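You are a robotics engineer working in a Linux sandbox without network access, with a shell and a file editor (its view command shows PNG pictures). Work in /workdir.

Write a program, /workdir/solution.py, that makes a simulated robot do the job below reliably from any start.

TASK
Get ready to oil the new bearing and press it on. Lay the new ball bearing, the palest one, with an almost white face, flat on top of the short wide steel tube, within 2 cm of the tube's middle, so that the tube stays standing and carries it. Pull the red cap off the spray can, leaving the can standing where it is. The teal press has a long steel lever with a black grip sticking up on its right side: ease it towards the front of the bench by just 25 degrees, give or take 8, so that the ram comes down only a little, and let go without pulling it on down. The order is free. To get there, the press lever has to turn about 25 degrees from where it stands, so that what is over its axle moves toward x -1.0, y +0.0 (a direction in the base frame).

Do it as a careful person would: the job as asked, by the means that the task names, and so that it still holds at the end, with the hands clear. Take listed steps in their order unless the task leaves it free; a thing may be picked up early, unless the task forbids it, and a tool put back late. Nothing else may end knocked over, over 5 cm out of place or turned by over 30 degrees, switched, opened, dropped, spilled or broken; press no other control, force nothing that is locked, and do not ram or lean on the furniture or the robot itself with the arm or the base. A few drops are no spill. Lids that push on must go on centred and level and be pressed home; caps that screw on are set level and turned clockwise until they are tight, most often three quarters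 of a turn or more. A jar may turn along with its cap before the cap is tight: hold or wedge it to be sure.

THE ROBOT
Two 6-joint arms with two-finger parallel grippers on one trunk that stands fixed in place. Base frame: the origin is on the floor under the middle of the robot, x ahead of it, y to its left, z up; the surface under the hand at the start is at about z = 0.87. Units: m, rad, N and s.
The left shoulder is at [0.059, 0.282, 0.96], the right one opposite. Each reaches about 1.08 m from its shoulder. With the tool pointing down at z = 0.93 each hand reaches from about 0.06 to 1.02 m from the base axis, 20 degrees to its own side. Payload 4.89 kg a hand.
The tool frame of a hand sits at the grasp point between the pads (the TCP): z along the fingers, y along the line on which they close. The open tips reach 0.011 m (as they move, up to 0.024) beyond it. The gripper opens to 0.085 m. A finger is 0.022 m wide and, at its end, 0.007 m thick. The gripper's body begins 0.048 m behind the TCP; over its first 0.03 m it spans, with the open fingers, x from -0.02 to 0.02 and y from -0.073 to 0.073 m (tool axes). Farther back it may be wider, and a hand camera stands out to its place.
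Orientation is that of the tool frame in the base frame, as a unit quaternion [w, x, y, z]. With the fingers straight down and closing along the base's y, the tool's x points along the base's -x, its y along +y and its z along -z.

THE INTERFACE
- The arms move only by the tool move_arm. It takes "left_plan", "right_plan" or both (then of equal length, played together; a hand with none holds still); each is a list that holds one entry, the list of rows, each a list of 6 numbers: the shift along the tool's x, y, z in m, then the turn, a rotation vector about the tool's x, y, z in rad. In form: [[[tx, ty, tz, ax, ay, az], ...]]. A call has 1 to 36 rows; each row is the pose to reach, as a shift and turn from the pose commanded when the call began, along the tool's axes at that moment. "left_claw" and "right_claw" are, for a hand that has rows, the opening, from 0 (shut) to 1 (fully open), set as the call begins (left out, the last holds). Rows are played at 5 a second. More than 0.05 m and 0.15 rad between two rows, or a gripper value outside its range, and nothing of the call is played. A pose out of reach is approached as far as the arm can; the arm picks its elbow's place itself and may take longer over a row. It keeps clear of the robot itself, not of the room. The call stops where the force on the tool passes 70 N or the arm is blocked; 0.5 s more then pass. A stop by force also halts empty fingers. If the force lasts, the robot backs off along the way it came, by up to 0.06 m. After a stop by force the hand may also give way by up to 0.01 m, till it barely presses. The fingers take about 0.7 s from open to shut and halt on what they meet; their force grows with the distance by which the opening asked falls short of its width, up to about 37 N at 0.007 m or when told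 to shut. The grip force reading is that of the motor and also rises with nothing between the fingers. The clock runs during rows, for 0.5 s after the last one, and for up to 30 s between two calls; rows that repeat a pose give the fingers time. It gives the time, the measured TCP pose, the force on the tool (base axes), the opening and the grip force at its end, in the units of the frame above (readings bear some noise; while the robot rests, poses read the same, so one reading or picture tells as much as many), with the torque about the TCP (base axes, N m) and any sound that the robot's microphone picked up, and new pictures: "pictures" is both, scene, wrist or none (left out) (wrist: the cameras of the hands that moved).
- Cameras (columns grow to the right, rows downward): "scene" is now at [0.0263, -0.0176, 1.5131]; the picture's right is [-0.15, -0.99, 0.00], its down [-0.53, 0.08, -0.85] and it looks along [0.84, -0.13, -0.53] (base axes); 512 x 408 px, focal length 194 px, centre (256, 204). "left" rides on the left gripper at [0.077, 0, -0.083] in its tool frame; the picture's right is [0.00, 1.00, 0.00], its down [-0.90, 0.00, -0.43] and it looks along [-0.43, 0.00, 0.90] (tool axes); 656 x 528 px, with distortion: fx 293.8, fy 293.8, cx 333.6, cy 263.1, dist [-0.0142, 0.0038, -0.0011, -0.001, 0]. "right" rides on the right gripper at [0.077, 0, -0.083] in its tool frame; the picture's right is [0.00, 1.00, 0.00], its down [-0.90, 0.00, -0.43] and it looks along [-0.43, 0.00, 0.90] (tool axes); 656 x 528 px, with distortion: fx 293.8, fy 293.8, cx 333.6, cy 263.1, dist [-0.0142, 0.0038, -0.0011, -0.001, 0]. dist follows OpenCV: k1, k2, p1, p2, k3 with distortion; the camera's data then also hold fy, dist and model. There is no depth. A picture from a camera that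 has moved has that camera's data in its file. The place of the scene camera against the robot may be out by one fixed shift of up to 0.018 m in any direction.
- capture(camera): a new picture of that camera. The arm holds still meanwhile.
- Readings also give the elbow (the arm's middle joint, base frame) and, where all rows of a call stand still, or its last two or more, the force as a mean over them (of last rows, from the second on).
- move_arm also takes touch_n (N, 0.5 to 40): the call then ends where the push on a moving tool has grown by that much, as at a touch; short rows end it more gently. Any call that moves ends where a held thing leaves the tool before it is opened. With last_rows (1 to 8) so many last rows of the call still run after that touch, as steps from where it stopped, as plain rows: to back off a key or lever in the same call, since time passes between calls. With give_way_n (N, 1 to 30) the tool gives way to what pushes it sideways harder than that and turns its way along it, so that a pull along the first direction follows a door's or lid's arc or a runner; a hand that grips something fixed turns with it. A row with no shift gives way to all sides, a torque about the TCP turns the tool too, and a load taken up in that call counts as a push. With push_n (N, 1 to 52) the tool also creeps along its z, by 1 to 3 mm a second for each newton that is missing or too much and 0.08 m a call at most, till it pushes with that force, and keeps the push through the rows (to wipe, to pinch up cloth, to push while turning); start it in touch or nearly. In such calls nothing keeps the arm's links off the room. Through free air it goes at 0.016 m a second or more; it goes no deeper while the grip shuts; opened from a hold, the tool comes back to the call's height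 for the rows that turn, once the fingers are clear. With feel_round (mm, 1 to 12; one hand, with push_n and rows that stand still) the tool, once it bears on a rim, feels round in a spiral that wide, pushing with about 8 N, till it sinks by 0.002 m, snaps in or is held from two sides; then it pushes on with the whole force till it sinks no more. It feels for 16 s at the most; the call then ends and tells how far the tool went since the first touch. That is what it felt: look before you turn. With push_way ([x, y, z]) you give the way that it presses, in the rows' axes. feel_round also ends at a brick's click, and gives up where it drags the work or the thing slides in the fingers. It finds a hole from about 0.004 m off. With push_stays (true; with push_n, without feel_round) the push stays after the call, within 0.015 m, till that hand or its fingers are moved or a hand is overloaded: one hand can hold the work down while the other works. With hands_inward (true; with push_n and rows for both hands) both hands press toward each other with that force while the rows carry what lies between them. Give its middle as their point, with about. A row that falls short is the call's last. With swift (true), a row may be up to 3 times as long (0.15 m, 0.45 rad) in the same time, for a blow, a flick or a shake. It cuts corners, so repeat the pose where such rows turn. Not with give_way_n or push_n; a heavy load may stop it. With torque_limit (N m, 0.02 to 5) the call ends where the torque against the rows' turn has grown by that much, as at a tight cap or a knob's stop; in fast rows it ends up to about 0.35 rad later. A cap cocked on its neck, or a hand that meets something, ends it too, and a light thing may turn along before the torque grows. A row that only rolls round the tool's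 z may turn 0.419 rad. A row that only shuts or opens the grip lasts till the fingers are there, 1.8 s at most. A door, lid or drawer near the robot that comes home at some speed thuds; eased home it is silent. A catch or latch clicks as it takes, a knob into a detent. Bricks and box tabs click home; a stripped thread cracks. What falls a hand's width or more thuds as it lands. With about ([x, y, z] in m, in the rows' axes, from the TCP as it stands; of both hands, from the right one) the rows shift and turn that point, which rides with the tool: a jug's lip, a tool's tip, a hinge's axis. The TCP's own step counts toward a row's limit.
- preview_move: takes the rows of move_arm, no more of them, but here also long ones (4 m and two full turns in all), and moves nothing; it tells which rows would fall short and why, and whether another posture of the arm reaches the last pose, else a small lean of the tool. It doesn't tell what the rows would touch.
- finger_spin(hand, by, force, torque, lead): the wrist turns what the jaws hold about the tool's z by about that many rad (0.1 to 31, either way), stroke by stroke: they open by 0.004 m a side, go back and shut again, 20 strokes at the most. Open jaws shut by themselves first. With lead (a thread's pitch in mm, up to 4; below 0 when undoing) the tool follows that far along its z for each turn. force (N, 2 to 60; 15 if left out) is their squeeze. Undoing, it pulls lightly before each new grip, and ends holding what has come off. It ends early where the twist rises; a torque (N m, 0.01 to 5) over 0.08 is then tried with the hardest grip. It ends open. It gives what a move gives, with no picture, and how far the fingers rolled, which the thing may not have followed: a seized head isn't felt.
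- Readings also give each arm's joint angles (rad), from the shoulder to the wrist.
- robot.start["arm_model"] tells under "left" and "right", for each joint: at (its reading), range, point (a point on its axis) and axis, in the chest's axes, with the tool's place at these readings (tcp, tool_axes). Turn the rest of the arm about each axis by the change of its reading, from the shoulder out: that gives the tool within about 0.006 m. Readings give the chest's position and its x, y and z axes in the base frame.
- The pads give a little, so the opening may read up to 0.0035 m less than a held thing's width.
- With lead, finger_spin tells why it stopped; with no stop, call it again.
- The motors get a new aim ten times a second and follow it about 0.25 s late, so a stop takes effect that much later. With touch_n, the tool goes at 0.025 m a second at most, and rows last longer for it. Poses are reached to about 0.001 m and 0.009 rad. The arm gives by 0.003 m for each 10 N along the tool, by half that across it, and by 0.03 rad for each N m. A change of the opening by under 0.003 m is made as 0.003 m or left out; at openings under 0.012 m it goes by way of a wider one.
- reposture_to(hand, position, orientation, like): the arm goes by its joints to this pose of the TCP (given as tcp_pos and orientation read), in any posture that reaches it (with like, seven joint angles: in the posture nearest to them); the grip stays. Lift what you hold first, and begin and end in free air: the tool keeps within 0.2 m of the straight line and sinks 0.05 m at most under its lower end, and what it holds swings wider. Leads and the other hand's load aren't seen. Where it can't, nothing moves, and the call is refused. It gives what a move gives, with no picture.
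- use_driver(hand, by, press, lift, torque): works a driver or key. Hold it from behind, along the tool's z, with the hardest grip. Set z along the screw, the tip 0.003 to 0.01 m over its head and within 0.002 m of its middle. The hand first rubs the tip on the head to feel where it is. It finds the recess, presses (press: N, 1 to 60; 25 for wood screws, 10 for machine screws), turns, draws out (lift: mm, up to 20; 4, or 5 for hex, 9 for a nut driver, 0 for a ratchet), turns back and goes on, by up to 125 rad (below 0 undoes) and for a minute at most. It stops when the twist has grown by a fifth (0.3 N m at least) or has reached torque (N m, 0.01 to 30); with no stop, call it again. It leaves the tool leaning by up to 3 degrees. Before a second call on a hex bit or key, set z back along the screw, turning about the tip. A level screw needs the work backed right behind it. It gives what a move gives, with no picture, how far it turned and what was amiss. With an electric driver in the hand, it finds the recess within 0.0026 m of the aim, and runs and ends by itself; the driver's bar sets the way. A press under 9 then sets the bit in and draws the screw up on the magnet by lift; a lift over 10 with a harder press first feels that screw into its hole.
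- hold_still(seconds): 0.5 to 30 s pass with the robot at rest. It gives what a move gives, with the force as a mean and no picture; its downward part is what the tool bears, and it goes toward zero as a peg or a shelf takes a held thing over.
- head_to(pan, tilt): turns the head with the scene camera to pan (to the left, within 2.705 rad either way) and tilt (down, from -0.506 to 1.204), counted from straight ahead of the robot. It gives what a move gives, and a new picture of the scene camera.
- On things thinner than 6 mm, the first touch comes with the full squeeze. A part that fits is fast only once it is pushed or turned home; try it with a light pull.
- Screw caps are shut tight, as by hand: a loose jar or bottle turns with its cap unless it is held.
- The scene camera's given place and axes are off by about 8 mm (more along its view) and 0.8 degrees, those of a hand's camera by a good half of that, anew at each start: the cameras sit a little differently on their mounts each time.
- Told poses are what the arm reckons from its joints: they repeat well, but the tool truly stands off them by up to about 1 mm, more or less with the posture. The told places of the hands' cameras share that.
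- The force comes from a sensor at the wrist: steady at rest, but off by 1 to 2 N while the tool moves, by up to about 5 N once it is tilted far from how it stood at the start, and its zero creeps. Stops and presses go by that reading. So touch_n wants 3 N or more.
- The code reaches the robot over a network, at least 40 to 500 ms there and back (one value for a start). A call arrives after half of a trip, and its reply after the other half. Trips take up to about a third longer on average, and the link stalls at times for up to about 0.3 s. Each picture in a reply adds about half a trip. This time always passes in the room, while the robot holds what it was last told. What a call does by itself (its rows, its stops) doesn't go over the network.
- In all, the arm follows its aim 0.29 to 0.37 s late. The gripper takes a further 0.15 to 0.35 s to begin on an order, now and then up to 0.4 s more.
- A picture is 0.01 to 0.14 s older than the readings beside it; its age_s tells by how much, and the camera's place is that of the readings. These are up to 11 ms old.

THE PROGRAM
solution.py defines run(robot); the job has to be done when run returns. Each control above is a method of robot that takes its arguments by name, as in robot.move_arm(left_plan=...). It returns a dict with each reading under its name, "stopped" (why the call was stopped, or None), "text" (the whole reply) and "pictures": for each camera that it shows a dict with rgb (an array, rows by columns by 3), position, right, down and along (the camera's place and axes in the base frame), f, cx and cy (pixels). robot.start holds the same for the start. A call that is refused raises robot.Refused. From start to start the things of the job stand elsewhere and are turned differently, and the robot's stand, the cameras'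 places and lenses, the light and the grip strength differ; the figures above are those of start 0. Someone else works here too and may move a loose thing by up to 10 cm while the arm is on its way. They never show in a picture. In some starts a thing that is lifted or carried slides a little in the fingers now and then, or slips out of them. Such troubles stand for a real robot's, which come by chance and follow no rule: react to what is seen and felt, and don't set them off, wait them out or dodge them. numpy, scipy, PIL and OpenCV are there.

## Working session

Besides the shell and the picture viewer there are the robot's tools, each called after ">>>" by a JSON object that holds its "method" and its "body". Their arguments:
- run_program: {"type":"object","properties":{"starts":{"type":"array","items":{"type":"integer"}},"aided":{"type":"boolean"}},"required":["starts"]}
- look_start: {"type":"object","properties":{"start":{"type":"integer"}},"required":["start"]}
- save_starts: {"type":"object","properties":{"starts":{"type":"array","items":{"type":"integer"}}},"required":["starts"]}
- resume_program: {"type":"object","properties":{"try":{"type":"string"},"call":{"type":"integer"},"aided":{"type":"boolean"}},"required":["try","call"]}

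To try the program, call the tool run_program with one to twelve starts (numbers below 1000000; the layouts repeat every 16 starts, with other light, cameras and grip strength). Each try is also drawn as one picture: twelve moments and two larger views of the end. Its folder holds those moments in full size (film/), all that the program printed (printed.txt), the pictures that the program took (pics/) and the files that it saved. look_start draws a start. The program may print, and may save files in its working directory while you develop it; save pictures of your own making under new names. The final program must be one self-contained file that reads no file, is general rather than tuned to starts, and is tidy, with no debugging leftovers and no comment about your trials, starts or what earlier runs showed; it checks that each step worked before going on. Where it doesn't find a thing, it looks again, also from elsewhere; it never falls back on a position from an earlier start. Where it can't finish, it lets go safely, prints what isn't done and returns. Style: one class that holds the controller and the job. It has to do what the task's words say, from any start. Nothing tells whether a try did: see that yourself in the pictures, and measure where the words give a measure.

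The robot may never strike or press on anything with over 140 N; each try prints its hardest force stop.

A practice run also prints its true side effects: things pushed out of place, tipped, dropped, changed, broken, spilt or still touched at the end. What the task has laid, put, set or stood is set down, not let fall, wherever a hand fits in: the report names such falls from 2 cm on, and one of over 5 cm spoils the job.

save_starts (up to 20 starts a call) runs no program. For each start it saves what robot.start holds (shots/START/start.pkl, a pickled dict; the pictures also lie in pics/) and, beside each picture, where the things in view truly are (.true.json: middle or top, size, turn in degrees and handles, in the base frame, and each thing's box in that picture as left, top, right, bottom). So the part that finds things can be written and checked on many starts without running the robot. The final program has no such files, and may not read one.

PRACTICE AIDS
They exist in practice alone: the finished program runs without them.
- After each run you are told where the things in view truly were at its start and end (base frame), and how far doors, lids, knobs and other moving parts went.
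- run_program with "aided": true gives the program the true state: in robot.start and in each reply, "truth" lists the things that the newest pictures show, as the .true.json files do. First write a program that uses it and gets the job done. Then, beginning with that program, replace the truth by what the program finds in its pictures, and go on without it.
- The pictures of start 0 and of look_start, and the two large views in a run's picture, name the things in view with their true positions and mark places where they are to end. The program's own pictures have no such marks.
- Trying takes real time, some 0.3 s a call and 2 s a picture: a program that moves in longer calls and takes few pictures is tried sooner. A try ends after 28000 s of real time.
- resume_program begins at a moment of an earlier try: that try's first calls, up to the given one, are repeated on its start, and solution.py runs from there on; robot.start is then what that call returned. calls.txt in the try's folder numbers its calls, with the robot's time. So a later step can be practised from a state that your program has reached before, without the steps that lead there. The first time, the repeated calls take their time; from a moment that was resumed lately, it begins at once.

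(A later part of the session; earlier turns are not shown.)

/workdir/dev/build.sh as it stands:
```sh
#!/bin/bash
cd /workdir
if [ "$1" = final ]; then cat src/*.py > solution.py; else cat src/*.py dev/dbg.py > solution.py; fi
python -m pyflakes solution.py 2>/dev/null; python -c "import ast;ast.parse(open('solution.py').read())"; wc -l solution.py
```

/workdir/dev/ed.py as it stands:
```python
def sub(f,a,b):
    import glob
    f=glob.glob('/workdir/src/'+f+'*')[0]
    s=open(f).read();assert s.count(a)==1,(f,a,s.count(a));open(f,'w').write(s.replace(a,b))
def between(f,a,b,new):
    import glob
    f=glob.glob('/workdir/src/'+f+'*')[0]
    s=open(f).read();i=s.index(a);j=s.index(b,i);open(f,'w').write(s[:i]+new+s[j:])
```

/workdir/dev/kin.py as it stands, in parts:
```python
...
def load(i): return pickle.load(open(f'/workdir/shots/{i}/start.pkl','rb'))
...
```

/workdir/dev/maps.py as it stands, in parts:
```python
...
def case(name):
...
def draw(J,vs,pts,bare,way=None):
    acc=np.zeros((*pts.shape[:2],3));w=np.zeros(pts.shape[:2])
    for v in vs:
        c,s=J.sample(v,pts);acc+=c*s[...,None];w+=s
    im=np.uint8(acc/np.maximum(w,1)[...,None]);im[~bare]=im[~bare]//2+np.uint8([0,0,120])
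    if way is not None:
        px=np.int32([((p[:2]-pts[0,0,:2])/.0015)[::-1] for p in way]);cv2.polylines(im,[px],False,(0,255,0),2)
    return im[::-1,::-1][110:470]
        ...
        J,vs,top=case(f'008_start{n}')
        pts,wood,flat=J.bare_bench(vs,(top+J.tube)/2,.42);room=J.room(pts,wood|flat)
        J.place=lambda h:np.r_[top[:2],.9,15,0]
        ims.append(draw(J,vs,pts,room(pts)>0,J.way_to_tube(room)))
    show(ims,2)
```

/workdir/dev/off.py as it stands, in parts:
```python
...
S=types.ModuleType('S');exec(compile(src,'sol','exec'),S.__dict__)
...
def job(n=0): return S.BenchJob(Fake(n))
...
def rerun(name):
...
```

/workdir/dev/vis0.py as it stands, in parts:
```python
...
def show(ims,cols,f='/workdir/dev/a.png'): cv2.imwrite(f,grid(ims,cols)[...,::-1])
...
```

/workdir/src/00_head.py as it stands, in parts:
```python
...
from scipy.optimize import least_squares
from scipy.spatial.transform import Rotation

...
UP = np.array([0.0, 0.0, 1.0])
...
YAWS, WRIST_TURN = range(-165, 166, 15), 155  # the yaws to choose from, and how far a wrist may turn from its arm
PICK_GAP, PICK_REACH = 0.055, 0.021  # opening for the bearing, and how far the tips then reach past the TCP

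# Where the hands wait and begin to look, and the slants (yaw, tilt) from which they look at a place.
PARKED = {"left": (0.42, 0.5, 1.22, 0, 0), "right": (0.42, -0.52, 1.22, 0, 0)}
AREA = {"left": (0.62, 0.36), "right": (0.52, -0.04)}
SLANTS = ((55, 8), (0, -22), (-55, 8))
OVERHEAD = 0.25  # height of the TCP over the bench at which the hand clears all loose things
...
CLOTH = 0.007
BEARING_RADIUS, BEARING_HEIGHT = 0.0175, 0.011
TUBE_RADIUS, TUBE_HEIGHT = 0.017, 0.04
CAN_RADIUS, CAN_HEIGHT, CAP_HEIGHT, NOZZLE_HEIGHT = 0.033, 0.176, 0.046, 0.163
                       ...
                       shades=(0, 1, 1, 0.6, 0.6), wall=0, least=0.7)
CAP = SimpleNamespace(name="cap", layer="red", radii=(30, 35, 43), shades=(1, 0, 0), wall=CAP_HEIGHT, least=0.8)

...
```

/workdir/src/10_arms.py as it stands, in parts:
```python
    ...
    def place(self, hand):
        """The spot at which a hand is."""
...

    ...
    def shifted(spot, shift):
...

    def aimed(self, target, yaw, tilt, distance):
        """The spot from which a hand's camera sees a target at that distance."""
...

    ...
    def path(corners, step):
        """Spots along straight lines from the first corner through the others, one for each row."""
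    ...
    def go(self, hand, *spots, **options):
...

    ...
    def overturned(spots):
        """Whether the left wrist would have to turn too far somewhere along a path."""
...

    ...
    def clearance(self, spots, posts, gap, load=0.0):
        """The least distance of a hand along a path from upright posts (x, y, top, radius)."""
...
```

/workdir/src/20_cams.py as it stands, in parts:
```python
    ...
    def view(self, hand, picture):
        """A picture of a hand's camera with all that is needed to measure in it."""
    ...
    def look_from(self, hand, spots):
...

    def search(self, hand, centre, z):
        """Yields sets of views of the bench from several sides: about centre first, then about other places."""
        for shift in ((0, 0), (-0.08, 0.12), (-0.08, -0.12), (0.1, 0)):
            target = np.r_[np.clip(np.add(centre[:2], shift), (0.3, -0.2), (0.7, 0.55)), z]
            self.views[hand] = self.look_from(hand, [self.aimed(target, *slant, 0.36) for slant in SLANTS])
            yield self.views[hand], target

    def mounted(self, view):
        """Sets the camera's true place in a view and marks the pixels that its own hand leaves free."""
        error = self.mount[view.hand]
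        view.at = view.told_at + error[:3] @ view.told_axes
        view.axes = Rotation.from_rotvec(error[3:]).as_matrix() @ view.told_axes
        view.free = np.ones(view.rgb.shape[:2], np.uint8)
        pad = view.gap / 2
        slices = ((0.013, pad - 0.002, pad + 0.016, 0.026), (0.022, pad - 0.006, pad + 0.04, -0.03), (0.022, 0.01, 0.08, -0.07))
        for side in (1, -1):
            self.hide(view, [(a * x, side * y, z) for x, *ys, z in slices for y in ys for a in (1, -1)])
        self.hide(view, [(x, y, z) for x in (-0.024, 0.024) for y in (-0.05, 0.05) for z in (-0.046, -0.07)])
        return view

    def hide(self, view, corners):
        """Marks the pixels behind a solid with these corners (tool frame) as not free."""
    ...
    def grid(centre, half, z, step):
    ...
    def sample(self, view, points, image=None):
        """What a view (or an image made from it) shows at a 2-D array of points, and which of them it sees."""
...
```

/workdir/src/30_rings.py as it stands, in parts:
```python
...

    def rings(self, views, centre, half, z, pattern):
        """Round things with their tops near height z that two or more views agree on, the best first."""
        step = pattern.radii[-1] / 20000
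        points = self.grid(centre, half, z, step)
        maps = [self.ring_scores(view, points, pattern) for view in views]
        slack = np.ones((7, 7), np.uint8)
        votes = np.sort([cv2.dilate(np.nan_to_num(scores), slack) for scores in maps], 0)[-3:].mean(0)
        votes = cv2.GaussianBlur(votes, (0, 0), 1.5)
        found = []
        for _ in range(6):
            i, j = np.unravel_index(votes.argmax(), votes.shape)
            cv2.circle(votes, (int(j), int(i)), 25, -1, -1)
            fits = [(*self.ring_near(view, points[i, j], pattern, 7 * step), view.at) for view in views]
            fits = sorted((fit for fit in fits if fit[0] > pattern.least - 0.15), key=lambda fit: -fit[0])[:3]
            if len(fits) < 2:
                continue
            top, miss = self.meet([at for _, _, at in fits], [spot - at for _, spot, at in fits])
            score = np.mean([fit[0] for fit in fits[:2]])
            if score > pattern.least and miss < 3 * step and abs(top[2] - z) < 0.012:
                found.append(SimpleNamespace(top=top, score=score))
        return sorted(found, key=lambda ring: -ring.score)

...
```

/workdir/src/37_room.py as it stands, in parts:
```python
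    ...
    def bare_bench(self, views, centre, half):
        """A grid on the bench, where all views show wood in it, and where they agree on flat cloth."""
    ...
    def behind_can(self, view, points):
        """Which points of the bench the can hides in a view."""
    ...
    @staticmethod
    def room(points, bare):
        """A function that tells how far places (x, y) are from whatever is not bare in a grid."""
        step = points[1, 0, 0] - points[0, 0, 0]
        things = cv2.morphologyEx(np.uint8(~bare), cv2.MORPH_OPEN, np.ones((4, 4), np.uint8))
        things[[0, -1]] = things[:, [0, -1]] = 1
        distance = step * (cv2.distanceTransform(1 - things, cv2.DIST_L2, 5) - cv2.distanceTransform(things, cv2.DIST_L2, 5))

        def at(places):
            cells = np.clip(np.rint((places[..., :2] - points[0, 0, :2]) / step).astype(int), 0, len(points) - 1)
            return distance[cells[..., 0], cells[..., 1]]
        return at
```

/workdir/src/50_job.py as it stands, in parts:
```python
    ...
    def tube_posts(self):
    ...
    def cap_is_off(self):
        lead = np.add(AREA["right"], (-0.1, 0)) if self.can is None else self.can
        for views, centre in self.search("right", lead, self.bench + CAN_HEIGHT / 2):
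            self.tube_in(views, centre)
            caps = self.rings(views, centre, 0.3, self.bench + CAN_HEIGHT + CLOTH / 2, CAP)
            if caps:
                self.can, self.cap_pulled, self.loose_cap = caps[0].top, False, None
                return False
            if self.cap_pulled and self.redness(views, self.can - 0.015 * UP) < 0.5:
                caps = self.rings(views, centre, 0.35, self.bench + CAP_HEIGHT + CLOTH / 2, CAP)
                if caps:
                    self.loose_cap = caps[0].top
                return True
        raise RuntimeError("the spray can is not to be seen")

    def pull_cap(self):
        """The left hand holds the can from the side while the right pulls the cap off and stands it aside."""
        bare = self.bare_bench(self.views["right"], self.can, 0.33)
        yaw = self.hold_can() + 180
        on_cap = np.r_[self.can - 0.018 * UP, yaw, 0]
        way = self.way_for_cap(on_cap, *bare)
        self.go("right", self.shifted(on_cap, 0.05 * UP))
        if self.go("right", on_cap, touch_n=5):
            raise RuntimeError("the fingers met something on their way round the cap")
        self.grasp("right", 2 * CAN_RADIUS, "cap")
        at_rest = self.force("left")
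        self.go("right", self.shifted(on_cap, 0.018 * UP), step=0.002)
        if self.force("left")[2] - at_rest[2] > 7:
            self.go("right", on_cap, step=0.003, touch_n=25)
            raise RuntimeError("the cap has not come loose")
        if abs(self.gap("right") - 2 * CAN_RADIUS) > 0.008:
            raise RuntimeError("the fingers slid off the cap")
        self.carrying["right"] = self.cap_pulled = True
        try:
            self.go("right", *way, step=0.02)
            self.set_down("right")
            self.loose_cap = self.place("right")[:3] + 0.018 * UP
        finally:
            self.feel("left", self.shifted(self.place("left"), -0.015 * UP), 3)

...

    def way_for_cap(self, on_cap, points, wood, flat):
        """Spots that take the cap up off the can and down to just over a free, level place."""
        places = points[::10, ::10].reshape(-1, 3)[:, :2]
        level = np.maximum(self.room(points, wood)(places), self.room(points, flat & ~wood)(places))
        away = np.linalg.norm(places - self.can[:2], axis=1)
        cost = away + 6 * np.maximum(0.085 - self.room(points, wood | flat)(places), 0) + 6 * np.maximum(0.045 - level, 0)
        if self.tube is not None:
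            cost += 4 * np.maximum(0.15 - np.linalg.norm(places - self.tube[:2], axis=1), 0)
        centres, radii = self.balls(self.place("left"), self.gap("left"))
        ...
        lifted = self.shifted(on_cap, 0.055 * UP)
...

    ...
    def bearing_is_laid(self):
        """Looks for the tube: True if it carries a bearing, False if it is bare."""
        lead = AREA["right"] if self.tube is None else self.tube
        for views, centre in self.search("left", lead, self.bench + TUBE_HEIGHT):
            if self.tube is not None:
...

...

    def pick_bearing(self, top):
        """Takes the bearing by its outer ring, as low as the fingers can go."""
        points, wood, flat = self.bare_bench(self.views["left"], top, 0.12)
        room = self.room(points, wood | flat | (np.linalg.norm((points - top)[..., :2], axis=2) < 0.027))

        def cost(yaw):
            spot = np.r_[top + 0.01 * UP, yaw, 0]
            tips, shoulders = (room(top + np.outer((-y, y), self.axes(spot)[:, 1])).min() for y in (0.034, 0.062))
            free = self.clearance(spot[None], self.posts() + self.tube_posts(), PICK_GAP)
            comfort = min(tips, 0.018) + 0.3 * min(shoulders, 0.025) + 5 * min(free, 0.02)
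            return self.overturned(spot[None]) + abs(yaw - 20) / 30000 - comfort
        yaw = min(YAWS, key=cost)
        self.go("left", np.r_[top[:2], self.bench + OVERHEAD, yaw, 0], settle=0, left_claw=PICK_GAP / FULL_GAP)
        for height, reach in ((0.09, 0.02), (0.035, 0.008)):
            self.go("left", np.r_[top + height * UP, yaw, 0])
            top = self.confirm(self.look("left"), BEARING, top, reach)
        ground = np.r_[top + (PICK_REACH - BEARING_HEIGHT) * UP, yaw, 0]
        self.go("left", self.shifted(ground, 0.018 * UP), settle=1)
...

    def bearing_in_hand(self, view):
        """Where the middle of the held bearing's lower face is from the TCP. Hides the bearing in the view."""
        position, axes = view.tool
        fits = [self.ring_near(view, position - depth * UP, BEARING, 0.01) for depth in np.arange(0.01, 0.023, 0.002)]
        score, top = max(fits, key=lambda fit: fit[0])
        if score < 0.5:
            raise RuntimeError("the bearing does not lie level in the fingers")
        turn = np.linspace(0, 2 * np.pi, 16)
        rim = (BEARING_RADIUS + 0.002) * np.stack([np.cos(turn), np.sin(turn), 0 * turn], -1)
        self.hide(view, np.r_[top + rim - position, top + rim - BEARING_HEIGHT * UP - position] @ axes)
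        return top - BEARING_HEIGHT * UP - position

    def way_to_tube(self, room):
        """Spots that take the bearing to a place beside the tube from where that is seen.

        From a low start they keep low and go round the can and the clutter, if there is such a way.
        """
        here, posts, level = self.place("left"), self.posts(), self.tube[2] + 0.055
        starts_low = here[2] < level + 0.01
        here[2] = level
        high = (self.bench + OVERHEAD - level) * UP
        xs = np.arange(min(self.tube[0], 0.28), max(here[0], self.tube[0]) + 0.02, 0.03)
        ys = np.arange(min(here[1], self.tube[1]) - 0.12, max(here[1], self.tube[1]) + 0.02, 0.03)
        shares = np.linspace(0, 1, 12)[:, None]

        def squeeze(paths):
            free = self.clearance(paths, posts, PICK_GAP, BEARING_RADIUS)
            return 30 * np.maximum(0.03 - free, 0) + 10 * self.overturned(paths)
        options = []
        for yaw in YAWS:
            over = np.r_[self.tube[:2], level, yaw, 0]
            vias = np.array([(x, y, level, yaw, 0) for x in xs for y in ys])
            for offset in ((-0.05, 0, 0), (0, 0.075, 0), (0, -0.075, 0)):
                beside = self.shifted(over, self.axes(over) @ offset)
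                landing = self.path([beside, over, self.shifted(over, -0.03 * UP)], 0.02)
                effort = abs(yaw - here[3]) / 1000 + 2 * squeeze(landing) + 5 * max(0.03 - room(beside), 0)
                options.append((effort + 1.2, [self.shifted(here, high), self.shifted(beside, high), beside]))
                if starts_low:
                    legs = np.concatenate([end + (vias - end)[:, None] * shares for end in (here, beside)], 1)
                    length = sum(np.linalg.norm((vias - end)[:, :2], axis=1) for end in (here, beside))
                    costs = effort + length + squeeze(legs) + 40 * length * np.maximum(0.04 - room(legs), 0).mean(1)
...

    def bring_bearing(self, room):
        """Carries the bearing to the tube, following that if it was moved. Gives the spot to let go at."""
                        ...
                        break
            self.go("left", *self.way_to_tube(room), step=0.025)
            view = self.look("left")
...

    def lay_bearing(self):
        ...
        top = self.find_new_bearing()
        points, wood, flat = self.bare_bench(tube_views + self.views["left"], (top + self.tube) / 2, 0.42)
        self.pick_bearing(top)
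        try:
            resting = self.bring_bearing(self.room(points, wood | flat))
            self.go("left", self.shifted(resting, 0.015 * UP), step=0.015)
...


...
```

View /workdir/dev/a.png

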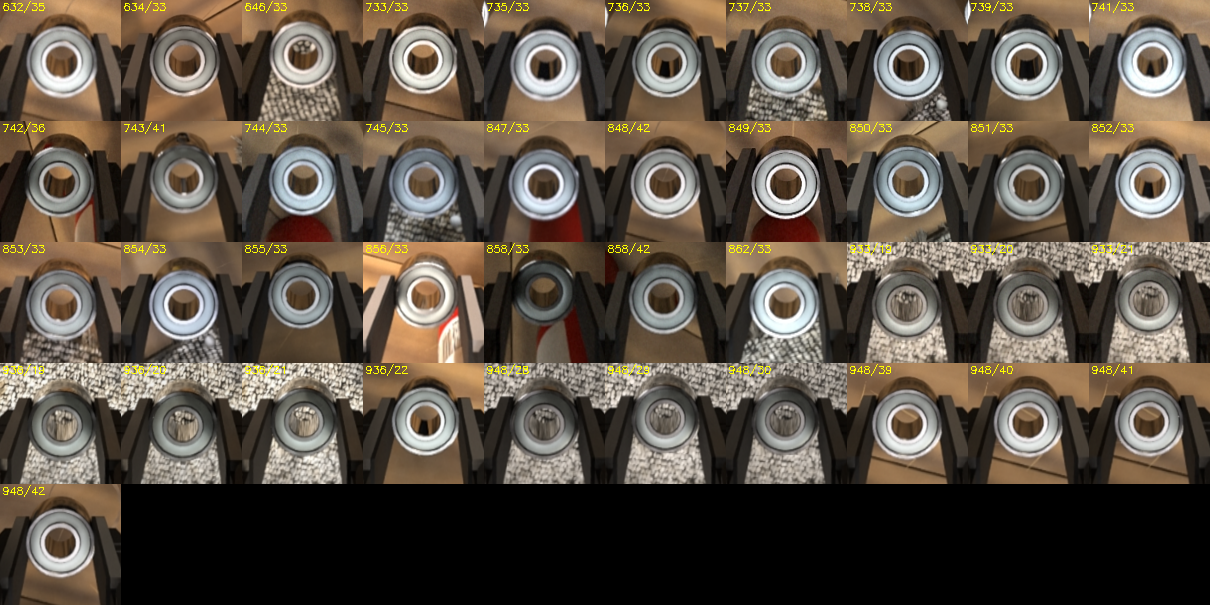

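```bash
cd /workdir/dev && python - <<'E'
from ed import *
sub('37','''    def room(points, bare):
        """A function that tells how far places (x, y) are from whatever is not bare in a grid."""
        step = points[1, 0, 0] - points[0, 0, 0]
        things = cv2.morphologyEx(np.uint8(~bare), cv2.MORPH_OPEN, np.ones((4, 4), np.uint8))''','''    def room(points, bare, speck=0.006):
        """A function that tells how far places (x, y) are from whatever is not bare in a grid, save for specks."""
        step = points[1, 0, 0] - points[0, 0, 0]
        things = cv2.morphologyEx(np.uint8(~bare), cv2.MORPH_OPEN, np.ones((round(speck / step),) * 2, np.uint8))''')
between('50','    def bearing_in_hand','    def bring_bearing','''    def bearing_in_hand(self, view):
        """Where the middle of the held bearing's lower face is from the TCP. Hides the bearing in the view."""
        position, axes = view.tool
        score, top = self.circles_near(view, position + HOLD_DEPTH * axes[:, 2], BEARING_RADIUS, 0.012)
        if score < 0.4:
            raise RuntimeError("the bearing does not lie level in the fingers")
        turn = np.linspace(0, 2 * np.pi, 16)
        rim = (BEARING_RADIUS + 0.002) * np.stack([np.cos(turn), np.sin(turn), 0 * turn], -1)
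        self.hide(view, np.r_[top + rim - position, top + rim - BEARING_HEIGHT * UP - position] @ axes)
        return top - BEARING_HEIGHT * UP - position

    def way_to_tube(self, room):
        """Spots that take the bearing to a place beside the tube from where that is seen.

        From a low start they go round the can and the clutter, close over the bench where that is open.
        """
        here, posts, level = self.place("left"), self.posts(), self.tube[2] + 0.055
        starts_low = here[2] < level + 0.01
        here[2] = level
        high = (self.bench + OVERHEAD - level) * UP
        xs = np.arange(min(self.tube[0], 0.28), max(here[0], self.tube[0]) + 0.02, 0.03)
        ys = np.arange(min(here[1], self.tube[1]) - 0.12, max(here[1], self.tube[1]) + 0.02, 0.03)
        shares = np.linspace(0, 1, 16)[:, None]

        def lowered(spots):
            beyond_tube = np.linalg.norm(spots[..., :2] - self.tube[:2], axis=-1) - 0.13
            return spots - np.clip(np.minimum(beyond_tube, room(spots) - 0.035), 0, 0.04)[..., None] * np.r_[UP, 0, 0]

        def squeeze(paths):
            free = self.clearance(paths, posts, PICK_GAP, BEARING_RADIUS)
            return 30 * np.maximum(0.03 - free, 0) + 10 * self.overturned(paths)
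        options = []
        for yaw in YAWS:
            over = np.r_[self.tube[:2], level, yaw, here[4]]
            vias = np.array([(x, y, *over[2:]) for x in xs for y in ys])
            for offset in ((-0.05, 0, 0), (0, 0.075, 0), (0, -0.075, 0)):
                beside = self.shifted(over, self.axes((yaw, 0)) @ offset)
                landing = self.path([beside, over, self.shifted(over, -0.03 * UP)], 0.02)
                effort = abs(yaw - here[3]) / 1000 + 2 * squeeze(landing) + 5 * max(0.03 - room(beside), 0)
                options.append((effort + 2, [self.shifted(here, high), self.shifted(beside, high), beside]))
                if starts_low:
                    legs = np.concatenate([end + (vias - end)[:, None] * shares for end in (here, beside)], 1)
                    length = sum(np.linalg.norm((vias - end)[:, :2], axis=1) for end in (here, beside))
                    crowding = np.maximum(0.075 - room(legs), 0).mean(1)
                    costs = effort + length * (1 + 40 * crowding) + squeeze(lowered(legs))
                    way = self.path([here, here, vias[costs.argmin()], beside], 0.018)
                    options.append((costs.min(), lowered(way)))
        return min(options, key=lambda option: option[0])[1]

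''')
sub('50','''            resting = self.bring_bearing(self.room(points, wood | flat))''','''            resting = self.bring_bearing(room)''')
sub('50','''        points, wood, flat = self.bare_bench(tube_views + self.views["left"], (top + self.tube) / 2, 0.42)
        self.pick_bearing(top)
''','''        points, wood, flat = self.bare_bench(tube_views + self.views["left"], (top + self.tube) / 2, 0.42)
        room = self.room(points, wood | flat | (np.linalg.norm((points - top)[..., :2], axis=2) < 0.03), 0.012)
        self.pick_bearing(top)
''')
sub('00','''PICK_GAP, PICK_REACH = 0.055, 0.021  # opening for the bearing, and how far the tips then reach past the TCP
''','''PICK_GAP, PICK_REACH = 0.055, 0.021  # opening for the bearing, and how far the tips then reach past the TCP
HOLD_DEPTH = 0.0135  # how far past the TCP the top of the held bearing lies
''')
sub('30','''    def rings(self''','''    def circles_near(self, view, guess, radius, reach):
        """The point near a guess round which a level face's edges run best, whatever the light: score and point."""
        step = radius / 40
        points = self.grid(guess, reach + radius, guess[2], step)
        shade, seen = self.sample(view, points, view.layers["blue"])
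        along_x, along_y = np.gradient(cv2.GaussianBlur(shade, (0, 0), 0.8))
        strength, way = np.hypot(along_x, along_y) * seen, 2 * np.arctan2(along_y, along_x)
        offsets = self.grid((0, 0), radius, 0, step) @ (1, 1j, 0)
        face = (np.abs(offsets) > 0.4 * radius) & (np.abs(offsets) <= radius)

        def total(image, kernel):
            return cv2.matchTemplate(np.float32(image * strength), np.float32(kernel * face), cv2.TM_CCORR)
        outward = 2 * np.angle(offsets)
        scores = (total(np.cos(way), np.cos(outward)) + total(np.sin(way), np.sin(outward))) / (total(1, 1) + 1e-6)
        i, j = np.unravel_index(scores.argmax(), scores.shape)
        return scores[i, j], points[i + len(face) // 2, j + len(face) // 2]

    def rings(self''')
E
cat > u7.py <<'E'
from off import *
J=job(0);o=[]
for n,v in pickle.load(open('hand.pkl','rb')):
    p,a=v.tool;s,t=J.circles_near(v,p+.0135*a[:,2],.0175,.012)
    neg=J.circles_near(v,p+.0135*a[:,2]+.045*a[:,0],.0175,.012)[0]
    o.append('%s %.2f/%.2f (%.1f %.1f)'%(n[2]+n[9:],s,neg,*((t-p)@a*1000)[:2]))
print(' | '.join(o))
E
python u7.py
python - <<'E'
import re
s=open('maps.py').read()
s=s.replace("room=J.room(pts,wood|flat)","room=J.room(pts,wood|flat|(np.linalg.norm((pts-top)[...,:2],axis=2)<.03),.012)")
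s=s.replace("cv2.polylines(im,[px],False,(0,255,0),2)","[cv2.circle(im,tuple(map(int,q)),4,(int(np.clip((p[2]-.925)/.04,0,1)*255),int(255-np.clip((p[2]-.925)/.04,0,1)*255),0),-1) for q,p in zip(px,way)]")
s=s.replace("ims.append(draw","t=time.time();ims.append(draw").replace("J.way_to_tube(room)))","J.way_to_tube(room)));print(time.time()-t)")
open('maps.py','w').write(s)
E
python maps.py
```

```text
632/35 0.94/0.29 (-0.7 0.7) | 634/33 0.93/0.47 (-0.5 1.8) | 646/33 0.94/0.33 (3.3 0.5) | 733/33 0.96/0.35 (0.5 -0.3) | 735/33 0.95/0.43 (-2.5 0.7) | 736/33 0.96/0.46 (-1.1 0.6) | 737/33 0.92/0.40 (-0.8 -0.2) | 738/33 0.96/0.47 (-2.5 0.6) | 739/33 0.95/0.40 (-2.6 -0.9) | 741/33 0.95/0.37 (-0.9 1.6) | 742/36 0.94/0.42 (-0.7 -0.7) | 743/41 0.87/0.75 (0.3 1.3) | 744/33 0.96/0.33 (0.3 0.3) | 745/33 0.90/0.41 (-0.5 0.3) | 847/33 0.95/0.45 (-1.7 -0.5) | 848/42 0.96/0.27 (-0.8 -0.2) | 849/33 0.97/0.25 (-1.5 -0.3) | 850/33 0.93/0.44 (-0.4 0.2) | 851/33 0.93/0.17 (-2.6 0.3) | 852/33 0.96/0.44 (-1.0 0.2) | 853/33 0.92/0.40 (-1.1 0.6) | 854/33 0.97/0.21 (-1.3 1.3) | 855/33 0.96/0.44 (3.0 -0.8) | 856/33 0.88/0.33 (3.3 1.3) | 858/33 0.81/0.44 (5.2 -0.5) | 858/42 0.95/0.24 (2.0 -0.9) | 862/33 0.96/0.38 (-0.4 -0.8) | 933/19 0.85/0.06 (-1.2 -0.8) | 933/20 0.84/0.05 (-1.8 -0.0) | 933/21 0.83/0.05 (1.1 -0.6) | 936/19 0.79/0.06 (-0.7 0.7) | 936/20 0.79/0.05 (-0.7 0.7) | 936/21 0.79/0.06 (1.2 0.8) | 936/22 0.96/0.45 (1.0 1.2) | 948/28 0.80/0.07 (-0.4 -0.1) | 948/29 0.80/0.06 (2.8 -0.2) | 948/30 0.81/0.06 (1.5 -0.5) | 948/39 0.95/0.32 (-0.4 -0.1) | 948/40 0.95/0.31 (0.5 -0.3) | 948/41 0.95/0.31 (0.5 -0.3) | 948/42 0.96/0.30 (1.0 -0.2)
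2.6092097759246826
1.6103143692016602
1.4861934185028076
2.37906813621521
2.147902250289917
2.0576577186584473
```

View /workdir/dev/a.png

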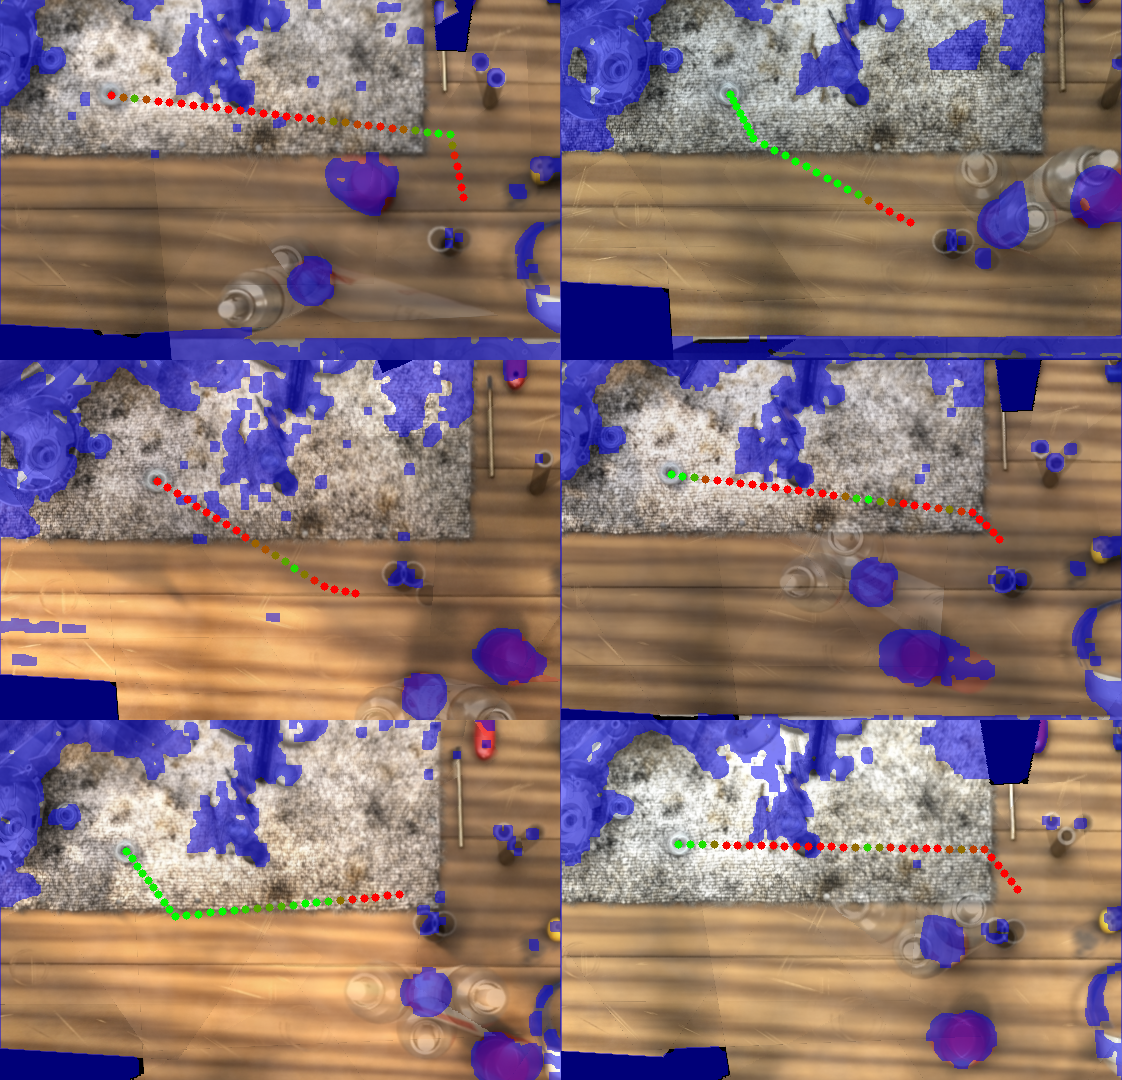

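```bash
cd /workdir/dev && python - <<'E'
from ed import *
between('37','    def bare_bench','    def behind_can','''    def chart(self, views, centre, half):
        """A grid on the bench, with masks: bare wood, flat cloth, and where something tall may stand."""
        points = self.grid(centre, half, self.bench + CLOTH, 0.0015)
        pairs, likeness = np.zeros((2, *points.shape[:2]))
        shown, woods, grains = [], [], []
        for view in views:
            colour, seen = self.sample(view, points)
            if self.can is not None:
                seen &= ~self.behind_can(view, points)
            shade = np.log(cv2.GaussianBlur(colour, (0, 0), 1.5) + 5)
            warm, yellow = shade[..., 0] - shade[..., 1], shade[..., 1] - shade[..., 2]
            wood = seen & (warm > 0.1) & (warm < 0.7) & (warm + yellow > 0.4)
            if wood.mean() > 0.02:
                wood = seen & (np.abs(warm - np.median(warm[wood])) < 0.1) & (np.abs(yellow - np.median(yellow[wood])) < 0.18)
            grey = np.log(colour.mean(2) + 20)
            grain = cv2.GaussianBlur(grey, (0, 0), 0.8) - cv2.GaussianBlur(grey, (0, 0), 2.5)
            grain *= seen / (np.sqrt(cv2.GaussianBlur(grain * grain, (0, 0), 1.5)) + 0.002)
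            for other in grains:
                likeness += grain * other
                pairs += grain * other != 0
            shown.append(seen)
            woods.append(wood)
            grains.append(grain)
        wood = np.equal(woods, shown).all(0) & np.any(shown, 0)
        flat = cv2.GaussianBlur(likeness, (0, 0), 3) > 0.35 * cv2.GaussianBlur(pairs, (0, 0), 3) + 0.01
        tall = self.overhung(points, views, np.array(woods) | (np.array(shown) & flat))
        return SimpleNamespace(points=points, wood=wood, cloth=flat & ~wood, bare=wood | flat, tall=tall)

    @staticmethod
    def overhung(points, views, bare):
        """The cells of a grid over which, at some height, no view looks through to a bare part of the bench."""
        step = points[1, 0, 0] - points[0, 0, 0]
        cells = np.zeros(points.shape[:2], bool)
        for height in np.arange(0.022, 0.08, 0.004):
            open_air = np.zeros_like(cells)
            for view, mask in zip(views, bare):
                x, y, z = view.at - points[0, 0]
                spread = z / (z - height)
                onto_bench = np.c_[spread * np.eye(2), (1 - spread) * np.array([y, x]) / step]
                open_air |= cv2.warpAffine(np.uint8(mask), onto_bench, mask.shape, flags=cv2.WARP_INVERSE_MAP) > 0
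            cells |= ~open_air
        return cells

''')
between('37','    def room(','        things[[0','''    def room(points, bare):
        """A function that tells how far places (x, y) are from whatever is not bare in a grid."""
        step = points[1, 0, 0] - points[0, 0, 0]
        things = cv2.morphologyEx(np.uint8(~bare), cv2.MORPH_OPEN, np.ones((4, 4), np.uint8))
''')
E
cat > u8.py <<'E'
from maps import *
ims=[]
for n in (47,50,53,54,56,62):
    J,vs,top=case(f'008_start{n}');t=time.time()
    c=J.chart(vs,(top+J.tube)/2,.42);print(time.time()-t)
    ims.append(draw(J,vs,c.points,J.room(c.points,~c.tall)(c.points)>0))
show(ims,2)
E
python u8.py
```

```text
1.6789727210998535
2.03771710395813
2.742249011993408
2.6841840744018555
2.4039947986602783
2.4789609909057617
```

View /workdir/dev/a.png

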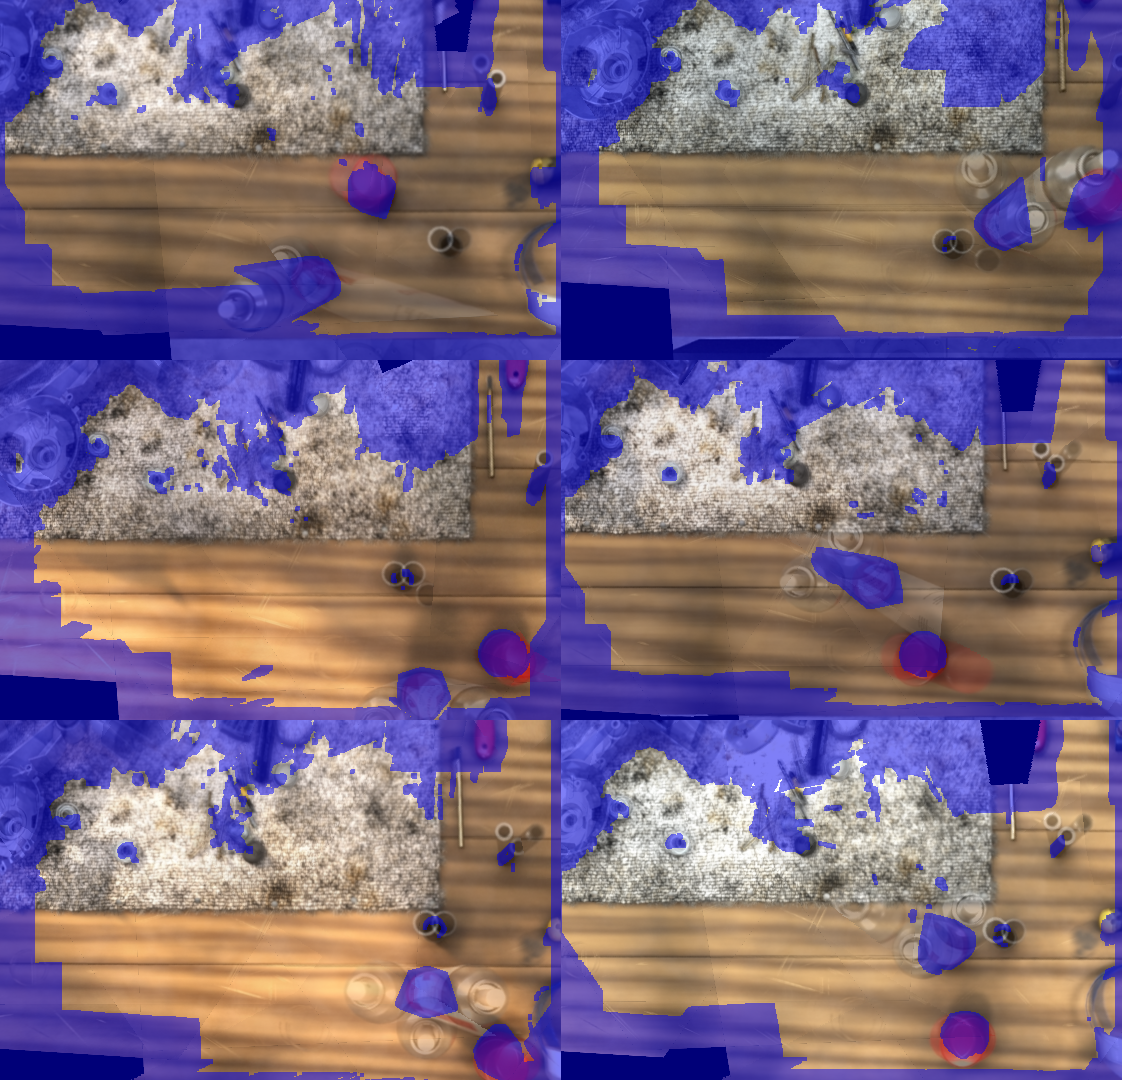

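```bash
cd /workdir/dev && cat > u9.py <<'E'
from off import *
import copy
J,V=rerun('008_start48');v0=V[8]
def fake(spot):
    v=copy.copy(v0);p0,a0=v0.tool;a=J.axes(spot);v.tool=(spot[:3],a)
    v.told_at=spot[:3]+a@a0.T@(v0.told_at-p0);v.told_axes=v0.told_axes@a0@a.T
    return J.mounted(v)
def cover(target,dist,z,r,P):
    n=0
    for s in S.SLANTS:
        v=fake(J.aimed(np.array(target),*s,dist));ok=True
        for d in((r,0),(-r,0),(0,r),(0,-r)): ok&=J.sample(v,P+[*d,z])[1]
        d=v.at-(P+[0,0,z]);n=n+(ok&(np.hypot(d[...,0],d[...,1])<1.2*d[...,2]))
    return n
P=J.grid((.45,0),.27,0,.03)
rows=[]
for t,d,z,r in(((.42,-.04,.958),.36,1.046,.03),((.52,.02,1.046),.36,1.046,.03),((.48,.0,1.046),.36,1.046,.03),((.48,.0,1.046),.36,.91,.02),((.45,0,.87),.36,.885,.02)):
    c=cover(t,d,z,r,P);rows.append([''.join(' .o#'[k] for k in row[::-1]) for row in c[::-1]])
for i,x in enumerate(P[::-1,0,0]): print('%.2f'%x,'|'.join(r[i] for r in rows))
E
python u9.py
```

```text
0.72                    | ....oo....o.....  |  ...............  |ooooo#########ooooo|                   
0.69                    |....oo##..o#o..... | ......o...o...... |ooooo#########ooooo|  ...............  
0.66                    |...ooo######oo.... | ....oo#...ooo.... |ooooo#########ooooo| ......o.......... 
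0.63                    |...ooo######ooo....|....ooo##.##ooo....|ooooo#########ooooo| .....o#...oo..... 
0.60          ....      |o.oooo######ooo..o.|....ooo#####ooo....|ooooo#########ooooo| ....oo##.##oo.....
0.57     .... .... ...  |oo#oo########oo#oo.|...oooo######ooo...|#ooo###########oooo|....ooo######oo....
0.54     .... .... .... |.###############o..|.ooooo########oo.oo|###################|o...ooo######oo...o
0.51    ......oooo..... |..o############o...|.o###############o.|###################|ooo#oo#######oooooo
0.48   .o....######....o|..oo##########o....|..o#############o..|o#################o|.oo#############oo.
0.45   .oooo#######ooooo|...o#########oo....|...o###########o...|.o################o|..o##############..
0.42   ..ooo########ooo.|....##########.....|...oo#########oo...|oo###############oo|..ooo##########oo..
0.39   ...ooo######ooo..|...o#########oo....|....o##########....|ooo#############ooo|...oo#########oo...
0.36   ...oooo####ooo...|.oooo########oooo..|....o#########oo...|oooo###########oooo|....o#########o....
0.33   ....ooo####ooo...|.ooooo######oooo...|..ooo#########ooo..|oooo###########oooo|....o#########o....
0.30   .....o######o....|.ooooo#####ooooo...|..oooo#######oooo..|ooooo#########ooooo|..ooo#########ooo..
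0.27   ....o#######o....|  .....oooo.....   |..ooooo#####ooooo..|oooooo#######oooooo|..oooo#######oooo..
0.24        .oooooo.    |  ......oo.....    |  .....oooo......  |oooooo#######oooooo|...oooo#####oooo...
0.21        ..oooo.     |                   |   .....ooo.....   |ooooooo#####ooooooo|   ....ooooo....   
0.18          .         |                   |       ..o.....    |oooooooo###oooooooo|   .....ooo....    
```

```bash
cd /workdir/dev && python - <<'E'
from ed import *
between('20','    def search(','    def mounted','''    def search(self, hand, centre, z):
        """Yields a growing set of views from several sides: of centre first, then of places round it."""
        self.views[hand] = []
        for shift in ((0, 0), (0.06, 0.14), (0.06, -0.14), (-0.12, 0.1), (-0.12, -0.1)):
            target = np.r_[np.clip(np.add(centre[:2], shift), (0.3, -0.2), (0.7, 0.55)), z]
            self.views[hand] += self.look_from(hand, [self.aimed(target, *slant, 0.36) for slant in SLANTS])
            yield self.views[hand], target

''')
sub('00','''SLANTS = ((55''','''FRONT = (0.48, 0.0)  # the middle of the open front part of the bench
SLANTS = ((55''')
sub('00','wall=CAP_HEIGHT, least=0.8','wall=CAP_HEIGHT, least=0.7')
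sub('00','from scipy.spatial.transform','from scipy.sparse.csgraph import dijkstra\nfrom scipy.spatial import KDTree\nfrom scipy.spatial.transform')
sub('50','''        lead = np.add(AREA["right"], (-0.1, 0)) if self.can is None else self.can
        for views, centre in self.search("right", lead, self.bench + CAN_HEIGHT / 2):
''','''        for views, centre in self.search("right", FRONT if self.can is None else self.can, self.bench + CAN_HEIGHT):
''')
sub('50','''        bare = self.bare_bench(self.views["right"], self.can, 0.33)''','''        chart = self.chart(self.views["right"], self.can, 0.33)''')
sub('50','self.way_for_cap(on_cap, *bare)','self.way_for_cap(on_cap, chart)')
between('50','    def way_for_cap','        if self.tube is not None:\n            cost +=','''    def way_for_cap(self, on_cap, chart):
        """Spots that take the cap up off the can and down to just over a free, level place."""
        places = chart.points[::10, ::10].reshape(-1, 3)[:, :2]
        on_wood, on_cloth, free = (self.room(chart, mask)(places) for mask in (chart.wood, chart.cloth, chart.bare))
        away = np.linalg.norm(places - self.can[:2], axis=1)
        cost = away + 6 * np.maximum(0.085 - free, 0) + 6 * np.maximum(0.045 - np.maximum(on_wood, on_cloth), 0)
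''')
between('37','    def room(','        things[[0','''    def room(chart, bare):
        """A function that tells how far places (x, y) are from whatever is not bare in a chart."""
        points = chart.points
        step = points[1, 0, 0] - points[0, 0, 0]
        things = cv2.morphologyEx(np.uint8(~bare), cv2.MORPH_OPEN, np.ones((4, 4), np.uint8))
''')
sub('37','    def chart(self, views, centre, half):\n        """A grid on the bench, with masks: bare wood, flat cloth, and where something tall may stand."""',
 '    def chart(self, views, centre, half, leave_out=None):\n        """A grid on the bench with masks of its bare wood, its flat cloth, both, and where nothing tall stands.\n\n        A bearing at leave_out counts as gone.\n        """')
sub('37','''        tall = self.overhung(points, views, np.array(woods) | (np.array(shown) & flat))
        return SimpleNamespace(points=points, wood=wood, cloth=flat & ~wood, bare=wood | flat, tall=tall)''','''        if leave_out is not None:
            flat |= np.linalg.norm((points - leave_out)[..., :2], axis=2) < BEARING_RADIUS + 0.01
        tall = self.overhung(points, views, np.array(woods) | (np.array(shown) & flat))
        return SimpleNamespace(points=points, wood=wood, cloth=flat & ~wood, bare=wood | flat, low=~tall)''')
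sub('50','''        lead = AREA["right"] if self.tube is None else self.tube
        for views, centre in self.search("left", lead, self.bench + TUBE_HEIGHT):''','''        for views, centre in self.search("left", FRONT if self.tube is None else self.tube, self.bench + TUBE_HEIGHT):''')
between('50','    def pick_bearing','        self.go("left", np.r_[top[:2], self.bench + OVERHEAD','''    def pick_bearing(self, top):
        """Takes the bearing by its outer ring, as low as the fingers can go."""
        chart = self.chart(self.views["left"], top, 0.15, top)
        floor_room, head_room = self.room(chart, chart.bare), self.room(chart, chart.low)

        def free(yaw):
            return self.clearance(np.r_[top + 0.01 * UP, yaw, 0][None], self.posts() + self.tube_posts(), PICK_GAP)

        def cost(yaw):
            sides = np.outer((-1, 1), self.axes((yaw, 0))[:, 1])
            tips, knuckles = floor_room(top + 0.034 * sides).min(), head_room(top + 0.062 * sides).min()
            comfort = min(tips, 0.018) + 0.3 * min(knuckles, 0.025) + 5 * min(free(yaw), 0.02)
            return self.overturned(np.r_[top, yaw, 0][None]) + abs(yaw - 20) / 30000 - comfort
        yaw = min(YAWS, key=cost)
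        if free(yaw) < -0.01:
            raise RuntimeError("there is no room for the hand round the bearing")
''')
sub('50','''        if score < 0.4:
            raise RuntimeError("the bearing does''','''        if score < 0.6:
            raise RuntimeError("the bearing does''')
between('50','    def way_to_tube','    def bring_bearing','''    def way_to_tube(self, chart):
        """Spots that take the bearing to a place beside the tube from where that is seen.

        From a low start the way winds over open bench, close above it; failing that it leads over everything.
        """
        here, posts, level = self.place("left"), self.posts(), self.tube[2] + 0.055
        starts_low = here[2] < level + 0.01
        here[2] = level
        high = (self.bench + OVERHEAD - level) * UP
        nodes = chart.points[::10, ::10].reshape(-1, 3).copy()
        leeway = np.minimum(np.linalg.norm((nodes - self.tube)[:, :2], axis=1) - 0.13,
                            self.room(chart, chart.low)(nodes) - 0.035)
        nodes[:, 2] = level - np.clip(2 * leeway, 0, 0.04)
        crowding = np.maximum(0.06 - self.room(chart, chart.bare)(nodes), 0)
        tree = KDTree(nodes[:, :2])
        links, start = tree.sparse_distance_matrix(tree, 0.035, output_type="coo_matrix"), tree.query(here[:2])[1]

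        def squeeze(paths):
            free = self.clearance(paths, posts, PICK_GAP, BEARING_RADIUS)
            return 30 * np.maximum(0.03 - free, 0) + 10 * self.overturned(paths)
        options = []
        for yaw in YAWS:
            turned, over = np.r_[here[:3], yaw, 0], np.r_[self.tube[:2], level, yaw, 0]
            spots = np.c_[nodes, np.tile((yaw, 0), (len(nodes), 1))]
            tolls = 1 + 30 * crowding + 20 * squeeze(spots[:, None])
            costs, before = dijkstra(links.multiply(tolls), indices=start, return_predecessors=True)
            for offset in ((-0.05, 0, 0), (0, 0.075, 0), (0, -0.075, 0)):
                beside = self.shifted(over, self.axes(over) @ offset)
                landing = self.path([beside, over, self.shifted(over, -0.03 * UP)], 0.02)
                way = [tree.query(beside[:2])[1]]
                effort = abs(yaw - here[3]) / 1000 + 2 * squeeze(landing) + 5 * crowding[way[0]]
                options.append((effort + 3, [self.shifted(here, high), self.shifted(beside, high), beside]))
                if starts_low:
                    effort += costs[way[0]] + squeeze(self.path([here, turned], 0.02))
                    while way[0] != start:
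                        way.insert(0, before[way[0]])
                    rise = [here, turned] if abs(yaw - here[3]) > 5 else [spots[start]]
                    options.append((effort, [*rise, *spots[way[1:-1]], beside]))
        return min(options, key=lambda option: option[0])[1]

''')
sub('50','def bring_bearing(self, room)','def bring_bearing(self, chart)')
sub('50','*self.way_to_tube(room), step=0.025','*self.way_to_tube(chart), step=0.036')
between('50','        points, wood, flat = self.bare_bench(tube_views','        self.pick_bearing(top)','''        chart = self.chart(tube_views + self.views["left"], (top + self.tube) / 2, 0.42, top)
''')
sub('50','self.bring_bearing(room)','self.bring_bearing(chart)')
E
./build.sh
cat > u8.py <<'E'
from maps import *
ims=[]
for n in map(int,sys.argv[1:]):
    J,vs,top=case(f'008_start{n}');
    c=J.chart(vs,(top+J.tube)/2,.42,top);t=time.time();J.place=lambda h:np.r_[top[:2],.9,15,0]
    w=J.way_to_tube(c);P=J.path(w,.01)
    print(n,'%.1fs'%(time.time()-t),'yaw',w[-1][3],'clr %.3f'%J.clearance(P,J.posts()+J.tube_posts(),.055,.0175),'rows',len(J.path([J.place(0),*w],.036)))
    ims.append(cv2.resize(draw(J,vs,c.points,J.room(c,c.low)(c.points)>0,w),None,fx=.75,fy=.75))
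show(ims,3)
E
python u8.py 47 48 49 50 51 52 53 54 55 56 58 62
```

```text
979 solution.py
47 0.4s yaw -60.0 clr 0.029 rows 40
48 0.4s yaw 15.0 clr 0.037 rows 18
49 0.4s yaw 15.0 clr 0.030 rows 27
50 0.4s yaw -30.0 clr 0.037 rows 28
51 0.3s yaw 0.0 clr 0.037 rows 24
52 0.4s yaw 15.0 clr 0.031 rows 24
53 0.4s yaw 15.0 clr 0.037 rows 20
54 0.4s yaw -15.0 clr 0.027 rows 30
55 0.3s yaw -30.0 clr 0.037 rows 30
56 0.3s yaw -45.0 clr 0.037 rows 33
58 0.3s yaw 30.0 clr 0.025 rows 29
62 0.4s yaw 60.0 clr 0.031 rows 40
```

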